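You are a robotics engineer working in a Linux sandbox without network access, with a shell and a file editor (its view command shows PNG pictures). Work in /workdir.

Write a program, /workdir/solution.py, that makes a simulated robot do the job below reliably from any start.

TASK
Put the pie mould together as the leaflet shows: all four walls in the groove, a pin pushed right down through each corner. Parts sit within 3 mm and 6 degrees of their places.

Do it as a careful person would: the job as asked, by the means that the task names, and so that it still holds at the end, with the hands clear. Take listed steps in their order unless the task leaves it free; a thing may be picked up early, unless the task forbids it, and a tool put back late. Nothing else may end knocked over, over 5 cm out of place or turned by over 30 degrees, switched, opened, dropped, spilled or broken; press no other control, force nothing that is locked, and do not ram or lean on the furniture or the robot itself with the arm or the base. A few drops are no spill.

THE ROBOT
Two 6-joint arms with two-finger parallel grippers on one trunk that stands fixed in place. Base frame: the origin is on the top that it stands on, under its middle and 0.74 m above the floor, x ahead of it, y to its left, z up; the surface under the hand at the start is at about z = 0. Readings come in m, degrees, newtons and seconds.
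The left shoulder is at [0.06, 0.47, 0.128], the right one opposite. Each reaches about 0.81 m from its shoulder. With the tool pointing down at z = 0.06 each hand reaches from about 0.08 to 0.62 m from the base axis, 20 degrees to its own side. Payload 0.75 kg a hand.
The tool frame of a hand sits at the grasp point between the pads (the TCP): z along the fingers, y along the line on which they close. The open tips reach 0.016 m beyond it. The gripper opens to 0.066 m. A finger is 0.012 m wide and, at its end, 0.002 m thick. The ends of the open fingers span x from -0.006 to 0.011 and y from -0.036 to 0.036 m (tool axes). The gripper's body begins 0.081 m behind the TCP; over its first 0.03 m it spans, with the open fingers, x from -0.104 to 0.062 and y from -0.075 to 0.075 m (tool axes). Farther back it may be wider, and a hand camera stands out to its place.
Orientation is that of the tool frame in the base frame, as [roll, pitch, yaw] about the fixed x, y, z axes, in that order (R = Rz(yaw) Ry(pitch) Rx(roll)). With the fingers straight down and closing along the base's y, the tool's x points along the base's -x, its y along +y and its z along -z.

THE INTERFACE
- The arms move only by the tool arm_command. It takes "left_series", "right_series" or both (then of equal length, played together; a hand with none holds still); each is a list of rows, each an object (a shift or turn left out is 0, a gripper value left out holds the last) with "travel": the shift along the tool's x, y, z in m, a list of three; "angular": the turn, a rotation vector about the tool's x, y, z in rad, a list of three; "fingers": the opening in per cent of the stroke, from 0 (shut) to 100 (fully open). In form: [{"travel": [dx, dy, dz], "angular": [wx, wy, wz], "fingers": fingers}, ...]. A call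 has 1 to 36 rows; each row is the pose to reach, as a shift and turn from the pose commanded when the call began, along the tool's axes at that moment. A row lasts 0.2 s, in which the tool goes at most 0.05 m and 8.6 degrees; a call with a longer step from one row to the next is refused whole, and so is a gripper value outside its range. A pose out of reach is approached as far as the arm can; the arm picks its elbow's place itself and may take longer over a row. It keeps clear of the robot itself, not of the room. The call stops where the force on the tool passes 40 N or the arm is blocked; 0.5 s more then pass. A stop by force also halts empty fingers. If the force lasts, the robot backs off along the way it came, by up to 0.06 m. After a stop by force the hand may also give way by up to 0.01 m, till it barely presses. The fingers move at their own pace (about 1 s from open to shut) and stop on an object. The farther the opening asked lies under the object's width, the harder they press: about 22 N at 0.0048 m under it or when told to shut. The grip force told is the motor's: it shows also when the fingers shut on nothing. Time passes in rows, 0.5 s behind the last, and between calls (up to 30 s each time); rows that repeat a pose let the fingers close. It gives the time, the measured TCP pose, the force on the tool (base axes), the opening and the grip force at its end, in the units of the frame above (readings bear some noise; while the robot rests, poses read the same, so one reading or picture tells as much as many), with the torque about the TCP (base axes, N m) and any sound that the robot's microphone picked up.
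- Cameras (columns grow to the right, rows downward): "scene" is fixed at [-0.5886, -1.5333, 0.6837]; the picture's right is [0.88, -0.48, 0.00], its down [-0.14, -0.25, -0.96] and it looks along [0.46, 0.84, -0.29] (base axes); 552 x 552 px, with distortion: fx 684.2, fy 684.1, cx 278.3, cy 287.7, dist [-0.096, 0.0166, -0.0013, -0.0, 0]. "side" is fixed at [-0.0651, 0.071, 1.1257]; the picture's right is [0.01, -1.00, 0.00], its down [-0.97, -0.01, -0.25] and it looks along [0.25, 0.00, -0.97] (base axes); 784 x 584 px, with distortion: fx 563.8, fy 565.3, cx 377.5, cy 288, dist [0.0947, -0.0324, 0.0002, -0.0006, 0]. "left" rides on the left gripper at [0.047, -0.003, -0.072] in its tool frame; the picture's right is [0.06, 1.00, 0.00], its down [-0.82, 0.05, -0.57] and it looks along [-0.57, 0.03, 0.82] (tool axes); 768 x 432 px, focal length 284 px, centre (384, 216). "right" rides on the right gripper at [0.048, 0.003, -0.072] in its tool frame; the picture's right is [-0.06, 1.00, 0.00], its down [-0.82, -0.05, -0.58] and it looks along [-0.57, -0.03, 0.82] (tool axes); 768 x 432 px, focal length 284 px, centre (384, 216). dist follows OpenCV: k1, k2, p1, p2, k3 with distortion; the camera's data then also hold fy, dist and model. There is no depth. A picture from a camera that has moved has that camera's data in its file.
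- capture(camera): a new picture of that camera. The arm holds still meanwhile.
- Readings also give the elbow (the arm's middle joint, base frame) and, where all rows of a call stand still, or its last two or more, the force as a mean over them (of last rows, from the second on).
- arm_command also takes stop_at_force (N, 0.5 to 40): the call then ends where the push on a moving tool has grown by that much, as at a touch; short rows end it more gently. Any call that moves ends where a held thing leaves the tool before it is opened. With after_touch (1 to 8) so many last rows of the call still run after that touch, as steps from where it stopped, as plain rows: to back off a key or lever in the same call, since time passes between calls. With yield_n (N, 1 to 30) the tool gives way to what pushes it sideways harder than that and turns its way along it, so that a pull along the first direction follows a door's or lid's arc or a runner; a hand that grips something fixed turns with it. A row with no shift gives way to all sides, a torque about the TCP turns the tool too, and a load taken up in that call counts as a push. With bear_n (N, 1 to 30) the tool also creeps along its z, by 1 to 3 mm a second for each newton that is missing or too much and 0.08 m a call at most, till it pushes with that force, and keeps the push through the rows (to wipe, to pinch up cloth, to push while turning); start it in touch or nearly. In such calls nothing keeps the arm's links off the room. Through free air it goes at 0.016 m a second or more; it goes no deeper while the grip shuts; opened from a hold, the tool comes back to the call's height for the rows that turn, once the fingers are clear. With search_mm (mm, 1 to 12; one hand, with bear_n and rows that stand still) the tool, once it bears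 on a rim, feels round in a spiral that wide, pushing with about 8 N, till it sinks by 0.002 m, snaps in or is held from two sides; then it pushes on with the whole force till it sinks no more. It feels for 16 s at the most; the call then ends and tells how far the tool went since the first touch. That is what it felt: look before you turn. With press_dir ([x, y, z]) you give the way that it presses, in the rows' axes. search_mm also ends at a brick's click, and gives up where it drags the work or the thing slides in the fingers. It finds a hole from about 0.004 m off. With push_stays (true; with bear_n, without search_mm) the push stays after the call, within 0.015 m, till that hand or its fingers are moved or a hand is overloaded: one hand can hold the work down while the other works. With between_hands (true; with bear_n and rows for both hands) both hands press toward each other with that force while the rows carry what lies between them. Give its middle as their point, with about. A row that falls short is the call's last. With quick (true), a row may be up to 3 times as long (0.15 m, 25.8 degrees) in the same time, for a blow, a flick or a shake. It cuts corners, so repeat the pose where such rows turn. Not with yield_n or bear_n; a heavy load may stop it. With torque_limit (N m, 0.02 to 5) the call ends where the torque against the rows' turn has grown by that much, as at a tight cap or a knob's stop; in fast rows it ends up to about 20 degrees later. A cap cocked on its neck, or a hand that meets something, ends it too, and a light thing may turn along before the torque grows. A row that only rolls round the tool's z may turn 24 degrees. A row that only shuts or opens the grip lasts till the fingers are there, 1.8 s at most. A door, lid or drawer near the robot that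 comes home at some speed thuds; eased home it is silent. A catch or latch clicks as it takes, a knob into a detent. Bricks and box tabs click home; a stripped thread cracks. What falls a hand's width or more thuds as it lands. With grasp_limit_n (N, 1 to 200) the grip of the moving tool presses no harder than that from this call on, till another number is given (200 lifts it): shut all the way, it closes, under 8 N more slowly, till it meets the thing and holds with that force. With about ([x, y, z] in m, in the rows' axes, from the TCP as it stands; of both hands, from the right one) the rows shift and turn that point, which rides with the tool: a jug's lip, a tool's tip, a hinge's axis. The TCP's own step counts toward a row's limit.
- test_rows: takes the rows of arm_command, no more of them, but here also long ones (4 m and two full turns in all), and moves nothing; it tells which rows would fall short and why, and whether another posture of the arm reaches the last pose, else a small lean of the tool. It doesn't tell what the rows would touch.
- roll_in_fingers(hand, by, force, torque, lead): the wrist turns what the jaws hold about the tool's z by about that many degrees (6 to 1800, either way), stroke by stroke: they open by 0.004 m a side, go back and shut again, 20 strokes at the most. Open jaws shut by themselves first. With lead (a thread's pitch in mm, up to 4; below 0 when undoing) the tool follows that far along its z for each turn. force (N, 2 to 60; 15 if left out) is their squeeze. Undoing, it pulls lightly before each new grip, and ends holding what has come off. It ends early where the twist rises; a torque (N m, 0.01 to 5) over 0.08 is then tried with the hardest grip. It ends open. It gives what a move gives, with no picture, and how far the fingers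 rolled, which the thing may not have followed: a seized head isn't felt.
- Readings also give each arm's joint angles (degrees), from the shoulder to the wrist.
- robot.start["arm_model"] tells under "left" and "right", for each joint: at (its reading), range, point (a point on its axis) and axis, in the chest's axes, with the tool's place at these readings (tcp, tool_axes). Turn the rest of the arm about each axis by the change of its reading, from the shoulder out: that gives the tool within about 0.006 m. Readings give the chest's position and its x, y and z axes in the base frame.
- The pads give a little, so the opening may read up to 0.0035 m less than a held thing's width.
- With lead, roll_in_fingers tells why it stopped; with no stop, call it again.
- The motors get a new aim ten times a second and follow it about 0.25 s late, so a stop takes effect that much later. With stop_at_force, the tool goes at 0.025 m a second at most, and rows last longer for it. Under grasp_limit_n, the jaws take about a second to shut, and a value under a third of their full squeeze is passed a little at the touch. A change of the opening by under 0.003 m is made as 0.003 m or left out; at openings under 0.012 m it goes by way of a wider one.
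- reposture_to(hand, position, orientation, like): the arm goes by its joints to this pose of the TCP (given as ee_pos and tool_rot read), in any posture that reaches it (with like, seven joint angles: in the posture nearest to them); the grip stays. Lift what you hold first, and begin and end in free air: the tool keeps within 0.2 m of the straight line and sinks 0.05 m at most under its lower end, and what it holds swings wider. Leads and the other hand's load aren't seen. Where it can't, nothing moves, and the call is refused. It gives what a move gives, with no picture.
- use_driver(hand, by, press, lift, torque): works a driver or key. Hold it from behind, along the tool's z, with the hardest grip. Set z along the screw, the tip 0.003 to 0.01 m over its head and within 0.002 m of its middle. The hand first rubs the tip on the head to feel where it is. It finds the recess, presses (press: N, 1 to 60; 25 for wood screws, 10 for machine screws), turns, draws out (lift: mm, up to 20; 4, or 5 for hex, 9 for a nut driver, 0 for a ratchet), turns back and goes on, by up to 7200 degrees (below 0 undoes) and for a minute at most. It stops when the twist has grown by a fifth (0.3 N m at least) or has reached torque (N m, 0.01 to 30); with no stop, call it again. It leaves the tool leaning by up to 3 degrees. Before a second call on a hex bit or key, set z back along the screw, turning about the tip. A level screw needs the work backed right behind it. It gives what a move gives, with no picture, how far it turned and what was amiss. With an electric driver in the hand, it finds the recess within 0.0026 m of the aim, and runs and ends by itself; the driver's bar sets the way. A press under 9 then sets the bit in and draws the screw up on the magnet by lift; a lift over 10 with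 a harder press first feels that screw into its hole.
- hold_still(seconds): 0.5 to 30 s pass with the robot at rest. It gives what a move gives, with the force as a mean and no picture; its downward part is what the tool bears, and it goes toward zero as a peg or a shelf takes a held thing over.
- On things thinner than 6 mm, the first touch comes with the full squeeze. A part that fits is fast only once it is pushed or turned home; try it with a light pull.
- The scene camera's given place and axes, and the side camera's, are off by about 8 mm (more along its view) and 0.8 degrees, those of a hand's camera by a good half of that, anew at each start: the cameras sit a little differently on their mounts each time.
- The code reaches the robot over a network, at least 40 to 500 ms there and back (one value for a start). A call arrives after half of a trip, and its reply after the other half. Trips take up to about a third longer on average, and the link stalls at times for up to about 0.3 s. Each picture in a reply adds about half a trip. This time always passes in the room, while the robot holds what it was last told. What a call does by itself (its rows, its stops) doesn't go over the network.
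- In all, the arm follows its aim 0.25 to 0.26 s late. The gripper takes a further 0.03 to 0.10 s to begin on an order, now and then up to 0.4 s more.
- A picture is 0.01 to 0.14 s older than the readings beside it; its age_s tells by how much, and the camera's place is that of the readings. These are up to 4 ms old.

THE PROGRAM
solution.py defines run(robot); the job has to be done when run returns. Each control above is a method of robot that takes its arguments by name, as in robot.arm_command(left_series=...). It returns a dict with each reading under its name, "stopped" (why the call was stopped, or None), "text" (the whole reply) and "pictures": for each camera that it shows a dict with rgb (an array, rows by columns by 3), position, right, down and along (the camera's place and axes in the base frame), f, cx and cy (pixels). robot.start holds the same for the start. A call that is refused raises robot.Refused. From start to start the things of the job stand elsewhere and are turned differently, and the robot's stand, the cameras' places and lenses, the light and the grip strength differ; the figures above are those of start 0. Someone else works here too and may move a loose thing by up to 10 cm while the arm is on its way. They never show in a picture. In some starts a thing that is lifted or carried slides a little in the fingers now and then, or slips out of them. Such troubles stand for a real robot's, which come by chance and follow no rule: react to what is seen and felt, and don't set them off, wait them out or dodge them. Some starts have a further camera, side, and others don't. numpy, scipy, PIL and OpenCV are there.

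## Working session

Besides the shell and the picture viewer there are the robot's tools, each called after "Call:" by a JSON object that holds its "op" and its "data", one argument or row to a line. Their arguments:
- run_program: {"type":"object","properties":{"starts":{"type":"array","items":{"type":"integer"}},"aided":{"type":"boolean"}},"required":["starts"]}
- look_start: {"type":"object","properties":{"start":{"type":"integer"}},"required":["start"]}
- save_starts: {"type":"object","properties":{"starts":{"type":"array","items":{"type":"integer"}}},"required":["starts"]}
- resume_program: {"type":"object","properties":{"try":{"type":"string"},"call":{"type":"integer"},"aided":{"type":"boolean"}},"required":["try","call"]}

Start 0 reads:
clock: 0.0
left_ee_pos: [0.317, 0.3099, 0.3279]
left_tool_rot: [179.4, -0.9, 180.0]
left_force: [0.7, -0.1, 0.7]
left_torque: [0.03, -0.01, 0.02]
left_width: 0.0661
left_grip_force: 0.2
left_joint angles: [31.9, -7.1, 0.0, 78.8, 0.1, 109.5, 31.8]
left_elbow: [0.079, 0.4578, 0.4331]
right_ee_pos: [0.3944, -0.4687, 0.2021]
right_tool_rot: [-179.9, -1.2, -180.0]
right_force: [0.1, -0.2, 0.1]
right_torque: [0.0, 0.0, 0.03]
right_width: 0.0661
right_grip_force: 0.1
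right_joint angles: [0.3, -3.7, 0.0, 99.4, -0.1, 85.5, 0.2]
right_elbow: [0.1001, -0.4699, 0.431]
chest position: [0.0001, 0.0, 0.128]
chest axes: [[1.0, 0.0, 0.0], [0.0, 1.0, 0.0], [0.0, 0.0, 1.0]]
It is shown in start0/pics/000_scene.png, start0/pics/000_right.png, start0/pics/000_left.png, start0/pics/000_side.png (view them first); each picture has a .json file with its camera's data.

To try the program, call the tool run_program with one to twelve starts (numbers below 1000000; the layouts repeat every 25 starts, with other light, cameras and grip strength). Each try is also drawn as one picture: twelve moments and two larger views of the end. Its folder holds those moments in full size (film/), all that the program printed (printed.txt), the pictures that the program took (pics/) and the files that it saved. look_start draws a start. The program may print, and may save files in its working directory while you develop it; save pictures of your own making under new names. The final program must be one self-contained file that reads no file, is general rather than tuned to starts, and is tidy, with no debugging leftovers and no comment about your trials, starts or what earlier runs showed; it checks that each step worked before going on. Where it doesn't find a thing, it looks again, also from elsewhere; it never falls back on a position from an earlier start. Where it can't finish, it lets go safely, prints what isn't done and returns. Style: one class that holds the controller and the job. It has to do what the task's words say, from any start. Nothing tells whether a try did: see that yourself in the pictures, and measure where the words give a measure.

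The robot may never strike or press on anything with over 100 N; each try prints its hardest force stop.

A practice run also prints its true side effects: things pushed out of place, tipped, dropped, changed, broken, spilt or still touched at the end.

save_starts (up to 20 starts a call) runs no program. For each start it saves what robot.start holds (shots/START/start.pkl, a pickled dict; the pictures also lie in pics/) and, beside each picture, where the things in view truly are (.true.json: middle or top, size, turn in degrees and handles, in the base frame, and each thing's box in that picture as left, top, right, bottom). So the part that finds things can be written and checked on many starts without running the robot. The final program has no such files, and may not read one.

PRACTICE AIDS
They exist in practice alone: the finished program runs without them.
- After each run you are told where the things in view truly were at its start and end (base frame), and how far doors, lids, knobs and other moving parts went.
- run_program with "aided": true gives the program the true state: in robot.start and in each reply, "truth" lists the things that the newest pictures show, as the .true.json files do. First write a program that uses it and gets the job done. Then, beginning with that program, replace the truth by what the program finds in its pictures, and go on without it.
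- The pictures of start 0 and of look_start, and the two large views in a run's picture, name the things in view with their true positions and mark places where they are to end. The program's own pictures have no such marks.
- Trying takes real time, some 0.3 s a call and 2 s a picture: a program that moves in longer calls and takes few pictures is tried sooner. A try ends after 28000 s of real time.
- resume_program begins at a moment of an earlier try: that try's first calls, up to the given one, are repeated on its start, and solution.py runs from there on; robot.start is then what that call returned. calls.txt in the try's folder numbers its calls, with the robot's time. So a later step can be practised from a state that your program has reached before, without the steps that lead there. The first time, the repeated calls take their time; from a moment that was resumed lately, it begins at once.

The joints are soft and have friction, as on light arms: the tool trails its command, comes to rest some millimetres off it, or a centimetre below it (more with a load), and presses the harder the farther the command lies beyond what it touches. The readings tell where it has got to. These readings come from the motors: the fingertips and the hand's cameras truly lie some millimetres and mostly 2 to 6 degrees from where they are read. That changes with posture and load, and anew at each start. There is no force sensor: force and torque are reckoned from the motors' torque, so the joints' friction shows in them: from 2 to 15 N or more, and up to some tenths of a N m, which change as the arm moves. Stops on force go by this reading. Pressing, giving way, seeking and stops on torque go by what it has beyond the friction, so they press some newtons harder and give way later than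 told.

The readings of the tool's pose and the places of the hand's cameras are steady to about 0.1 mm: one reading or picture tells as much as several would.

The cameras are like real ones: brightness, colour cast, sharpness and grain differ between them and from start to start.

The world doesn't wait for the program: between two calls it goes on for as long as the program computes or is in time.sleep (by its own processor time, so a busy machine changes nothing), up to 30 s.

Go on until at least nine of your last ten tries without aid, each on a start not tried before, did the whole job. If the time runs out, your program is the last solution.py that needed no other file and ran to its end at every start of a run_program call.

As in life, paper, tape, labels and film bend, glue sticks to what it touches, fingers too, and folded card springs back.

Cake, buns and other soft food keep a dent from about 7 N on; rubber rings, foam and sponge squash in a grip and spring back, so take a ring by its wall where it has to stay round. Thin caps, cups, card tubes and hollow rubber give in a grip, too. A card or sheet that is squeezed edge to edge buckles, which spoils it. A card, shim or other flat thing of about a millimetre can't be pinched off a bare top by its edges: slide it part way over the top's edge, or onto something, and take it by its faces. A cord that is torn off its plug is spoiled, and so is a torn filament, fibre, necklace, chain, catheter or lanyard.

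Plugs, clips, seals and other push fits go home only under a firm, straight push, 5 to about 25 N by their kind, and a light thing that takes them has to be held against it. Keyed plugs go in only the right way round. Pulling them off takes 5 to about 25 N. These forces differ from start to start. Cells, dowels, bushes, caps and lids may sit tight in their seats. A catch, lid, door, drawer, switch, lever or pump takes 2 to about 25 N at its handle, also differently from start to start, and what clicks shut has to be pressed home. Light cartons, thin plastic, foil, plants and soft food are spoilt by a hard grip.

```bash
cd /workdir; ls -laR . | head -60; nproc; free -g; python3 -V; pip list 2>/dev/null
```

```text
.:
total 16
drwxr-xr-x  4 agent agent 4096 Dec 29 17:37 .
drwxr-xr-x 22 root  root  4096 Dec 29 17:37 ..
drwxr-xr-x  2 agent agent 4096 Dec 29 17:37 pics
drwxr-xr-x  3 agent agent 4096 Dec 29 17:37 start0

./pics:
total 8
drwxr-xr-x 2 agent agent 4096 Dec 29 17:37 .
drwxr-xr-x 4 agent agent 4096 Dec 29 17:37 ..

./start0:
total 12
drwxr-xr-x 3 agent agent 4096 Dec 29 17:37 .
drwxr-xr-x 4 agent agent 4096 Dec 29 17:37 ..
drwxr-xr-x 2 agent agent 4096 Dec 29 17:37 pics

./start0/pics:
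total 1796
drwxr-xr-x 2 agent agent   4096 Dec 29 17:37 .
drwxr-xr-x 3 agent agent   4096 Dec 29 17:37 ..
-rw-r--r-- 1 agent agent    198 Jan  1  1970 000_left.json
-rw-r--r-- 1 agent agent 396381 Jan  1  1970 000_left.png
-rw-r--r-- 1 agent agent    199 Jan  1  1970 000_right.json
-rw-r--r-- 1 agent agent 434283 Jan  1  1970 000_right.png
-rw-r--r-- 1 agent agent    276 Jan  1  1970 000_scene.json
-rw-r--r-- 1 agent agent 423752 Jan  1  1970 000_scene.png
-rw-r--r-- 1 agent agent    274 Jan  1  1970 000_side.json
-rw-r--r-- 1 agent agent 551343 Jan  1  1970 000_side.png
2
               total        used        free      shared  buff/cache   available
Mem:               3           0           3           0           0           3
Swap:              0           0           0
Python 3.13.15
```

View /workdir/start0/pics/000_scene.png

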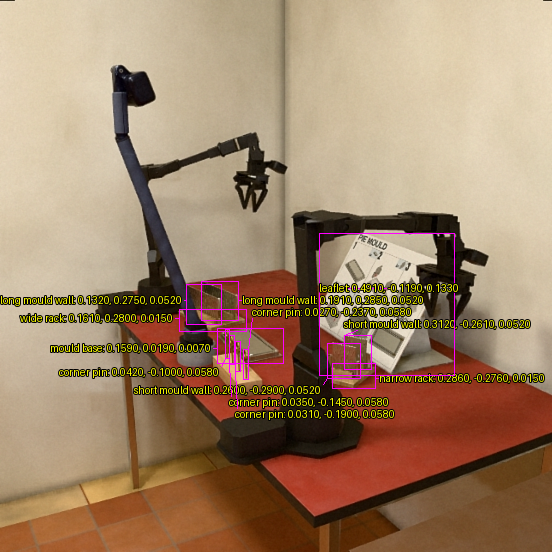

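View /workdir/start0/pics/000_side.png

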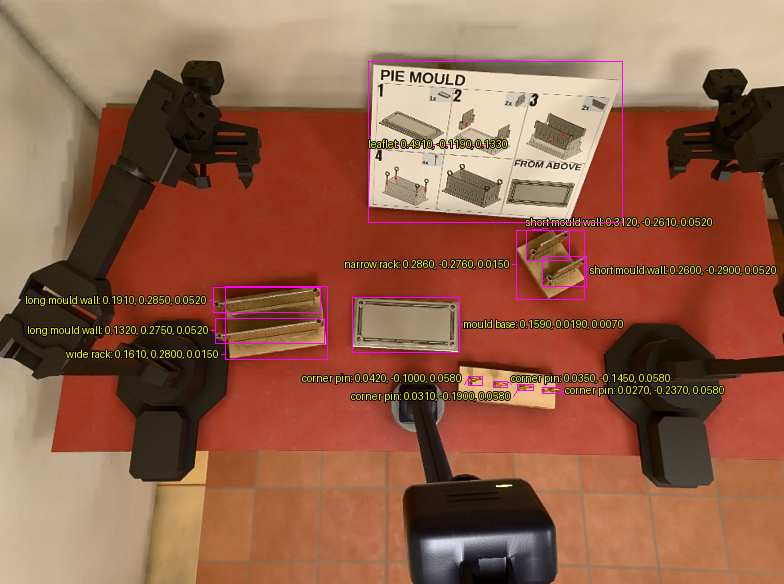

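View /workdir/start0/pics/000_left.png

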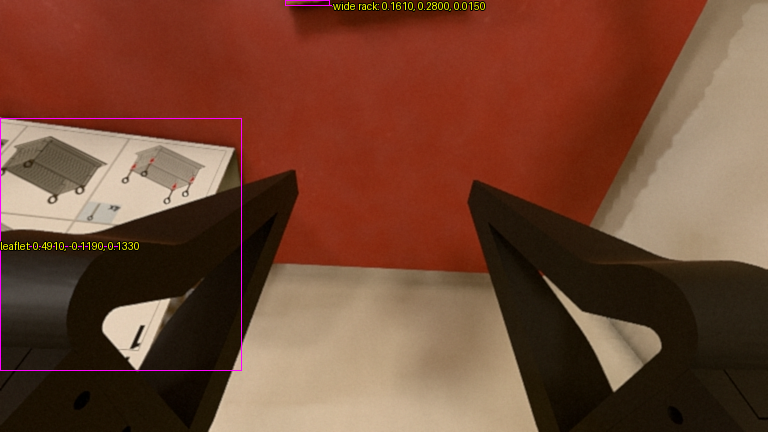

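View /workdir/start0/pics/000_right.png

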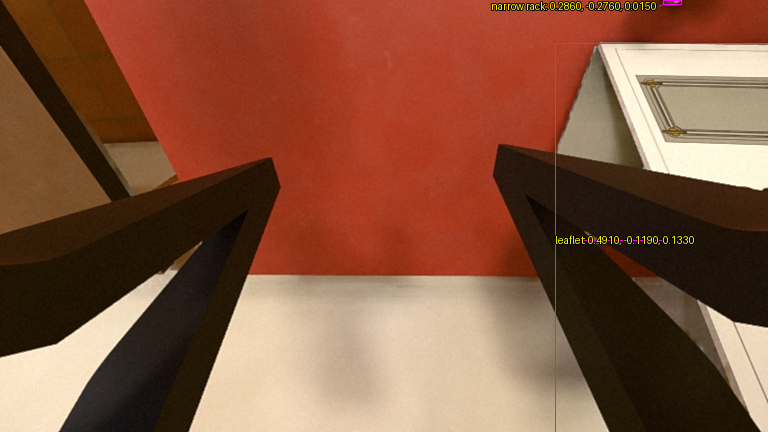

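Call:
{"op": "save_starts", "data": {
  "starts": [0,1,2,3,4,5,6,7,8,9,10,11,12,13,14,15,16,17,18,19]
}}

```text
shots/0: start.pkl, pics/000_scene.true.json, pics/000_right.true.json, pics/000_left.true.json, pics/000_side.true.json
shots/1: start.pkl, pics/000_scene.true.json, pics/000_right.true.json, pics/000_left.true.json, pics/000_side.true.json
shots/2: start.pkl, pics/000_scene.true.json, pics/000_right.true.json, pics/000_left.true.json, pics/000_side.true.json
shots/3: start.pkl, pics/000_scene.true.json, pics/000_right.true.json, pics/000_left.true.json, pics/000_side.true.json
shots/4: start.pkl, pics/000_scene.true.json, pics/000_right.true.json, pics/000_left.true.json, pics/000_side.true.json
shots/5: start.pkl, pics/000_scene.true.json, pics/000_right.true.json, pics/000_left.true.json, pics/000_side.true.json
shots/6: start.pkl, pics/000_scene.true.json, pics/000_right.true.json, pics/000_left.true.json, pics/000_side.true.json
shots/7: start.pkl, pics/000_scene.true.json, pics/000_right.true.json, pics/000_left.true.json, pics/000_side.true.json
shots/8: start.pkl, pics/000_scene.true.json, pics/000_right.true.json, pics/000_left.true.json, pics/000_side.true.json
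shots/9: start.pkl, pics/000_scene.true.json, pics/000_right.true.json, pics/000_left.true.json, pics/000_side.true.json
shots/10: start.pkl, pics/000_scene.true.json, pics/000_right.true.json, pics/000_left.true.json, pics/000_side.true.json
shots/11: start.pkl, pics/000_scene.true.json, pics/000_right.true.json, pics/000_left.true.json, pics/000_side.true.json
shots/12: start.pkl, pics/000_scene.true.json, pics/000_right.true.json, pics/000_left.true.json, pics/000_side.true.json
shots/13: start.pkl, pics/000_scene.true.json, pics/000_right.true.json, pics/000_left.true.json, pics/000_side.true.json
shots/14: start.pkl, pics/000_scene.true.json, pics/000_right.true.json, pics/000_left.true.json, pics/000_side.true.json
shots/15: start.pkl, pics/000_scene.true.json, pics/000_right.true.json, pics/000_left.true.json, pics/000_side.true.json
shots/16: start.pkl, pics/000_scene.true.json, pics/000_right.true.json, pics/000_left.true.json, pics/000_side.true.json
shots/17: start.pkl, pics/000_scene.true.json, pics/000_right.true.json, pics/000_left.true.json, pics/000_side.true.json
shots/18: start.pkl, pics/000_scene.true.json, pics/000_right.true.json, pics/000_left.true.json, pics/000_side.true.json
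shots/19: start.pkl, pics/000_scene.true.json, pics/000_right.true.json, pics/000_left.true.json, pics/000_side.true.json
```

```bash
cd /workdir; cat start0/pics/*.json; python3 -c "
import numpy, scipy, cv2, PIL; print(numpy.__version__, scipy.__version__, cv2.__version__, PIL.__version__)"; python3 -c "import matplotlib; print(matplotlib.__version__)"; python3 -c "import mujoco"; python3 -c "import torch"; python3 -c "import sklearn"; which gcc g++ cc
```

```text
{"position": [0.2713, 0.3067, 0.4015], "right": [-0.0598, 0.9982, 0.0114], "down": [0.8271, 0.0432, 0.5603], "along": [0.5588, 0.0429, -0.8282], "f": 283.9, "cx": 384.0, "cy": 216.0, "age_s": 0.036}{"position": [0.3487, -0.466, 0.2748], "right": [0.0596, 0.9982, -0.0027], "down": [0.8292, -0.048, 0.5568], "along": [0.5558, -0.0355, -0.8306], "f": 283.9, "cx": 384.0, "cy": 216.0, "age_s": 0.019}{"position": [-0.5886, -1.5333, 0.6837], "right": [0.8798, -0.4753, 0.0], "down": [-0.1369, -0.2535, -0.9576], "along": [0.4551, 0.8425, -0.2881], "f": 684.2, "cx": 278.3, "cy": 287.7, "fy": 684.1, "dist": [-0.096, 0.0166, -0.0013, -0.0, 0], "model": "radial", "age_s": 0.022}{"position": [-0.0651, 0.071, 1.1257], "right": [0.0086, -1.0, 0.0], "down": [-0.9676, -0.0083, -0.2522], "along": [0.2522, 0.0022, -0.9677], "f": 563.8, "cx": 377.5, "cy": 288.0, "fy": 565.3, "dist": [0.0947, -0.0324, 0.0002, -0.0006, 0], "model": "radial", "age_s": 0.023}2.3.5 1.16.1 4.12.0 12.3.0Traceback (most recent call last):
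  File "<string>", line 1, in <module>
    import matplotlib; print(matplotlib.__version__)
    ^^^^^^^^^^^^^^^^^
ModuleNotFoundError: No module named 'matplotlib'
Traceback (most recent call last):
  File "<string>", line 1, in <module>
    import torch
ModuleNotFoundError: No module named 'torch'
Traceback (most recent call last):
  File "<string>", line 1, in <module>
    import sklearn
ModuleNotFoundError: No module named 'sklearn'
which: no gcc in (/usr/local/sbin:/usr/local/bin:/usr/sbin:/usr/bin:/sbin:/bin)
which: no g++ in (/usr/local/sbin:/usr/local/bin:/usr/sbin:/usr/bin:/sbin:/bin)
which: no cc in (/usr/local/sbin:/usr/local/bin:/usr/sbin:/usr/bin:/sbin:/bin)
```

Call:
{"op": "save_starts", "data": {
  "starts": [20,21,22,23,24,25,26,27,28,29,30,31,32,33,34,35,36,37,38,39]
}}

```text
shots/20: start.pkl, pics/000_scene.true.json, pics/000_right.true.json, pics/000_left.true.json, pics/000_side.true.json
shots/21: start.pkl, pics/000_scene.true.json, pics/000_right.true.json, pics/000_left.true.json, pics/000_side.true.json
shots/22: start.pkl, pics/000_scene.true.json, pics/000_right.true.json, pics/000_left.true.json, pics/000_side.true.json
shots/23: start.pkl, pics/000_scene.true.json, pics/000_right.true.json, pics/000_left.true.json, pics/000_side.true.json
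shots/24: start.pkl, pics/000_scene.true.json, pics/000_right.true.json, pics/000_left.true.json, pics/000_side.true.json
shots/25: start.pkl, pics/000_scene.true.json, pics/000_right.true.json, pics/000_left.true.json, pics/000_side.true.json
shots/26: start.pkl, pics/000_scene.true.json, pics/000_right.true.json, pics/000_left.true.json, pics/000_side.true.json
shots/27: start.pkl, pics/000_scene.true.json, pics/000_right.true.json, pics/000_left.true.json, pics/000_side.true.json
shots/28: start.pkl, pics/000_scene.true.json, pics/000_right.true.json, pics/000_left.true.json, pics/000_side.true.json
shots/29: start.pkl, pics/000_scene.true.json, pics/000_right.true.json, pics/000_left.true.json, pics/000_side.true.json
shots/30: start.pkl, pics/000_scene.true.json, pics/000_right.true.json, pics/000_left.true.json, pics/000_side.true.json
shots/31: start.pkl, pics/000_scene.true.json, pics/000_right.true.json, pics/000_left.true.json, pics/000_side.true.json
shots/32: start.pkl, pics/000_scene.true.json, pics/000_right.true.json, pics/000_left.true.json, pics/000_side.true.json
shots/33: start.pkl, pics/000_scene.true.json, pics/000_right.true.json, pics/000_left.true.json, pics/000_side.true.json
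shots/34: start.pkl, pics/000_scene.true.json, pics/000_right.true.json, pics/000_left.true.json, pics/000_side.true.json
shots/35: start.pkl, pics/000_scene.true.json, pics/000_right.true.json, pics/000_left.true.json, pics/000_side.true.json
shots/36: start.pkl, pics/000_scene.true.json, pics/000_right.true.json, pics/000_left.true.json, pics/000_side.true.json
shots/37: start.pkl, pics/000_scene.true.json, pics/000_right.true.json, pics/000_left.true.json, pics/000_side.true.json
shots/38: start.pkl, pics/000_scene.true.json, pics/000_right.true.json, pics/000_left.true.json, pics/000_side.true.json
shots/39: start.pkl, pics/000_scene.true.json, pics/000_right.true.json, pics/000_left.true.json, pics/000_side.true.json
```

```bash
cd /workdir; ls shots/0 shots/0/pics; cat shots/0/pics/000_side.true.json; echo; cat shots/0/pics/000_left.true.json; echo; python3 -c "
import pickle
s=pickle.load(open('shots/0/start.pkl','rb'))
for k,v in s.items():
    if k=='pictures':
        for c,p in v.items(): print(c,{a:(b if a!='rgb' else b.shape) for a,b in p.items()})
    else: print(k,':',v)
"
```

```text
shots/0:
pics
start.pkl

shots/0/pics:
000_left.json
000_left.png
000_left.true.json
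000_right.json
000_right.png
000_right.true.json
000_scene.json
000_scene.png
000_scene.true.json
000_side.json
000_side.png
000_side.true.json
{"time_s": 0.0, "things": [{"name": "mould base", "centre": [0.159, 0.019, 0.007], "size": [0.212, 0.102, 0.014], "yaw": 88.0, "tilt": 0, "foot_top_z": [0.0, 0.014], "box": [352, 297, 459, 352]}, {"name": "short mould wall", "centre": [0.26, -0.29, 0.052], "size": [0.085, 0.011, 0.08], "yaw": -61.0, "tilt": 0, "foot_top_z": [0.012, 0.092], "box": [542, 256, 586, 286]}, {"name": "long mould wall", "centre": [0.132, 0.275, 0.052], "size": [0.195, 0.011, 0.08], "yaw": -81.0, "tilt": 0, "foot_top_z": [0.012, 0.092], "box": [215, 318, 324, 343]}, {"name": "short mould wall", "centre": [0.312, -0.261, 0.052], "size": [0.085, 0.011, 0.08], "yaw": -61.0, "tilt": 0, "foot_top_z": [0.012, 0.092], "box": [526, 230, 569, 260]}, {"name": "long mould wall", "centre": [0.191, 0.285, 0.052], "size": [0.195, 0.011, 0.08], "yaw": -81.0, "tilt": 0, "foot_top_z": [0.012, 0.092], "box": [213, 287, 320, 312]}, {"name": "corner pin", "centre": [0.042, -0.1, 0.058], "size": [0.024, 0.01, 0.104], "yaw": -95.0, "tilt": 2, "foot_top_z": [0.006, 0.11], "box": [468, 376, 482, 385]}, {"name": "corner pin", "centre": [0.035, -0.145, 0.058], "size": [0.024, 0.01, 0.104], "yaw": -95.0, "tilt": 2, "foot_top_z": [0.006, 0.11], "box": [493, 381, 507, 387]}, {"name": "corner pin", "centre": [0.031, -0.19, 0.058], "size": [0.024, 0.01, 0.104], "yaw": -95.0, "tilt": 2, "foot_top_z": [0.006, 0.11], "box": [517, 384, 533, 390]}, {"name": "corner pin", "centre": [0.027, -0.237, 0.058], "size": [0.024, 0.01, 0.104], "yaw": -95.0, "tilt": 2, "foot_top_z": [0.006, 0.11], "box": [542, 387, 561, 393]}, {"name": "narrow rack", "centre": [0.286, -0.276, 0.015], "size": [0.086,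 0.12, 0.029], "yaw": -61.0, "tilt": 0, "foot_top_z": [0.0, 0.029], "box": [516, 230, 584, 299]}, {"name": "wide rack", "centre": [0.161, 0.28, 0.015], "size": [0.19, 0.12, 0.029], "yaw": -81.0, "tilt": 0, "foot_top_z": [0.0, 0.029], "box": [225, 286, 327, 359]}, {"name": "leaflet", "centre": [0.491, -0.119, 0.133], "size": [0.42, 0.193, 0.265], "yaw": -94.0, "tilt": 0, "foot_top_z": [0.0, 0.265], "box": [368, 61, 622, 222]}]}
{"time_s": 0.0, "things": [{"name": "mould base", "centre": [0.159, 0.019, 0.007], "size": [0.212, 0.102, 0.014], "yaw": 88.0, "tilt": 0, "foot_top_z": [0.0, 0.014]}, {"name": "short mould wall", "centre": [0.26, -0.29, 0.052], "size": [0.085, 0.011, 0.08], "yaw": -61.0, "tilt": 0, "foot_top_z": [0.012, 0.092]}, {"name": "long mould wall", "centre": [0.132, 0.275, 0.052], "size": [0.195, 0.011, 0.08], "yaw": -81.0, "tilt": 0, "foot_top_z": [0.012, 0.092]}, {"name": "short mould wall", "centre": [0.312, -0.261, 0.052], "size": [0.085, 0.011, 0.08], "yaw": -61.0, "tilt": 0, "foot_top_z": [0.012, 0.092]}, {"name": "long mould wall", "centre": [0.191, 0.285, 0.052], "size": [0.195, 0.011, 0.08], "yaw": -81.0, "tilt": 0, "foot_top_z": [0.012, 0.092]}, {"name": "corner pin", "centre": [0.042, -0.1, 0.058], "size": [0.024, 0.01, 0.104], "yaw": -95.0, "tilt": 2, "foot_top_z": [0.006, 0.11]}, {"name": "corner pin", "centre": [0.035, -0.145, 0.058], "size": [0.024, 0.01, 0.104], "yaw": -95.0, "tilt": 2, "foot_top_z": [0.006, 0.11]}, {"name": "corner pin", "centre": [0.031, -0.19, 0.058], "size": [0.024, 0.01, 0.104], "yaw": -95.0, "tilt": 2, "foot_top_z": [0.006, 0.11]}, {"name": "corner pin", "centre": [0.027, -0.237, 0.058], "size": [0.024, 0.01, 0.104], "yaw": -95.0, "tilt": 2, "foot_top_z": [0.006, 0.11]}, {"name": "narrow rack", "centre": [0.286, -0.276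, 0.015], "size": [0.086, 0.12, 0.029], "yaw": -61.0, "tilt": 0, "foot_top_z": [0.0, 0.029]}, {"name": "wide rack", "centre": [0.161, 0.28, 0.015], "size": [0.19, 0.12, 0.029], "yaw": -81.0, "tilt": 0, "foot_top_z": [0.0, 0.029], "box": [285, 0, 329, 5]}, {"name": "leaflet", "centre": [0.491, -0.119, 0.133], "size": [0.42, 0.193, 0.265], "yaw": -94.0, "tilt": 0, "foot_top_z": [0.0, 0.265], "box": [0, 118, 241, 370]}]}
stopped : None
text : clock: 0.0
left_ee_pos: [0.317, 0.3099, 0.3279]
left_tool_rot: [179.4, -0.9, 180.0]
left_force: [0.7, -0.1, 0.7]
left_torque: [0.03, -0.01, 0.02]
left_width: 0.0661
left_grip_force: 0.2
left_joint angles: [31.9, -7.1, 0.0, 78.8, 0.1, 109.5, 31.8]
left_elbow: [0.079, 0.4578, 0.4331]
right_ee_pos: [0.3944, -0.4687, 0.2021]
right_tool_rot: [-179.9, -1.2, -180.0]
right_force: [0.1, -0.2, 0.1]
right_torque: [0.0, 0.0, 0.03]
right_width: 0.0661
right_grip_force: 0.1
right_joint angles: [0.3, -3.7, 0.0, 99.4, -0.1, 85.5, 0.2]
right_elbow: [0.1001, -0.4699, 0.431]
chest position: [0.0001, 0.0, 0.128]
chest axes: [[1.0, 0.0, 0.0], [0.0, 1.0, 0.0], [0.0, 0.0, 1.0]]
clock : 0.0
left_ee_pos : [0.317, 0.3099, 0.3279]
left_tool_rot : [179.4, -0.9, 180.0]
left_force : [0.7, -0.1, 0.7]
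left_torque : [0.03, -0.01, 0.02]
left_width : 0.0661
left_grip_force : 0.2
left_joint angles : [31.9, -7.1, 0.0, 78.8, 0.1, 109.5, 31.8]
left_elbow : [0.079, 0.4578, 0.4331]
right_ee_pos : [0.3944, -0.4687, 0.2021]
right_tool_rot : [-179.9, -1.2, -180.0]
right_force : [0.1, -0.2, 0.1]
right_torque : [0.0, 0.0, 0.03]
right_width : 0.0661
right_grip_force : 0.1
right_joint angles : [0.3, -3.7, 0.0, 99.4, -0.1, 85.5, 0.2]
right_elbow : [0.1001, -0.4699, 0.431]
chest position : [0.0001, 0.0, 0.128]
chest axes : [[1.0, 0.0, 0.0], [0.0, 1.0, 0.0], [0.0, 0.0, 1.0]]
scene {'position': array([-0.5886, -1.5333,  0.6837]), 'right': array([ 0.8798, -0.4753,  0.    ]), 'down': array([-0.1369, -0.2535, -0.9576]), 'along': array([ 0.4551,  0.8425, -0.2881]), 'f': 684.2, 'cx': 278.3, 'cy': 287.7, 'fy': 684.1, 'dist': array([-0.096 ,  0.0166, -0.0013, -0.    ,  0.    ]), 'model': 'radial', 'age_s': 0.022, 'rgb': (552, 552, 3)}
right {'position': array([ 0.3487, -0.466 ,  0.2748]), 'right': array([ 0.0596,  0.9982, -0.0027]), 'down': array([ 0.8292, -0.048 ,  0.5568]), 'along': array([ 0.5558, -0.0355, -0.8306]), 'f': 283.9, 'cx': 384.0, 'cy': 216.0, 'age_s': 0.019, 'rgb': (432, 768, 3)}
left {'position': array([0.2713, 0.3067, 0.4015]), 'right': array([-0.0598,  0.9982,  0.0114]), 'down': array([0.8271, 0.0432, 0.5603]), 'along': array([ 0.5588,  0.0429, -0.8282]), 'f': 283.9, 'cx': 384.0, 'cy': 216.0, 'age_s': 0.036, 'rgb': (432, 768, 3)}
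side {'position': array([-0.0651,  0.071 ,  1.1257]), 'right': array([ 0.0086, -1.    ,  0.    ]), 'down': array([-0.9676, -0.0083, -0.2522]), 'along': array([ 0.2522,  0.0022, -0.9677]), 'f': 563.8, 'cx': 377.5, 'cy': 288.0, 'fy': 565.3, 'dist': array([ 0.0947, -0.0324,  0.0002, -0.0006,  0.    ]), 'model': 'radial', 'age_s': 0.023, 'rgb': (584, 784, 3)}
arm_model : {'left': {'at': [31.9, -7.11, 0.0, 78.77, 0.05, 109.49, 31.85], 'range': [[-175.0, 175.0], [-104.0, 70.0], [0.0, 0.0], [2.0, 178.0], [-175.0, 175.0], [-105.0, 126.0], [-175.0, 175.0]], 'point': [[0.06, 0.47, -0.048], [0.06, 0.47, 0.0], [0.06, 0.47, 0.0], [0.0786, 0.4584, 0.3051], [0.2398, 0.3581, 0.3681], [0.3204, 0.3079, 0.3995], [0.3186, 0.309, 0.2948]], 'axis': [[0.0, 0.0, -1.0], [0.5284, 0.849, 0.0], [0.0, 0.0, 0.0], [0.5284, 0.849, 0.0], [-0.8058, 0.5016, -0.3148], [0.5287, 0.8488, -0.0008], [0.0173, -0.0098, 0.9998]], 'slides': [False, False, False, False, False, False, False], 'tcp': [0.317, 0.3099, 0.1998], 'tool_axes': [[-0.9999, 0.0003, 0.0165], [0.0005, 1.0, 0.0098], [-0.0165, 0.0098, -0.9998]]}, 'right': {'at': [0.27, -3.71, 0.0, 99.38, -0.08, 85.53, 0.24], 'range': [[-175.0, 175.0], [-104.0, 70.0], [0.0, 0.0], [2.0, 178.0], [-175.0, 175.0], [-105.0, 126.0], [-175.0, 175.0]], 'point': [[0.06, -0.47, -0.048], [0.06, -0.47, 0.0], [0.06, -0.47, 0.0], [0.1, -0.4698, 0.3033], [0.299, -0.4689, 0.2835], [0.3986, -0.4684, 0.2736], [0.3964, -0.4686, 0.1689]], 'axis': [[0.0, 0.0, 1.0], [-0.0046, 1.0, 0.0], [0.0, 0.0, 0.0], [-0.0046, 1.0, 0.0], [0.9951, 0.0046, -0.0988], [-0.0048, 1.0, -0.0014], [-0.0209, -0.0015, -0.9998]], 'slides': [False, False, False, False, False, False, False], 'tcp': [0.3944, -0.4687, 0.0739], 'tool_axes': [[-0.9998, 0.0002, 0.0201], [0.0002, 1.0, -0.0015], [-0.0201, -0.0015, -0.9998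]]}}
```

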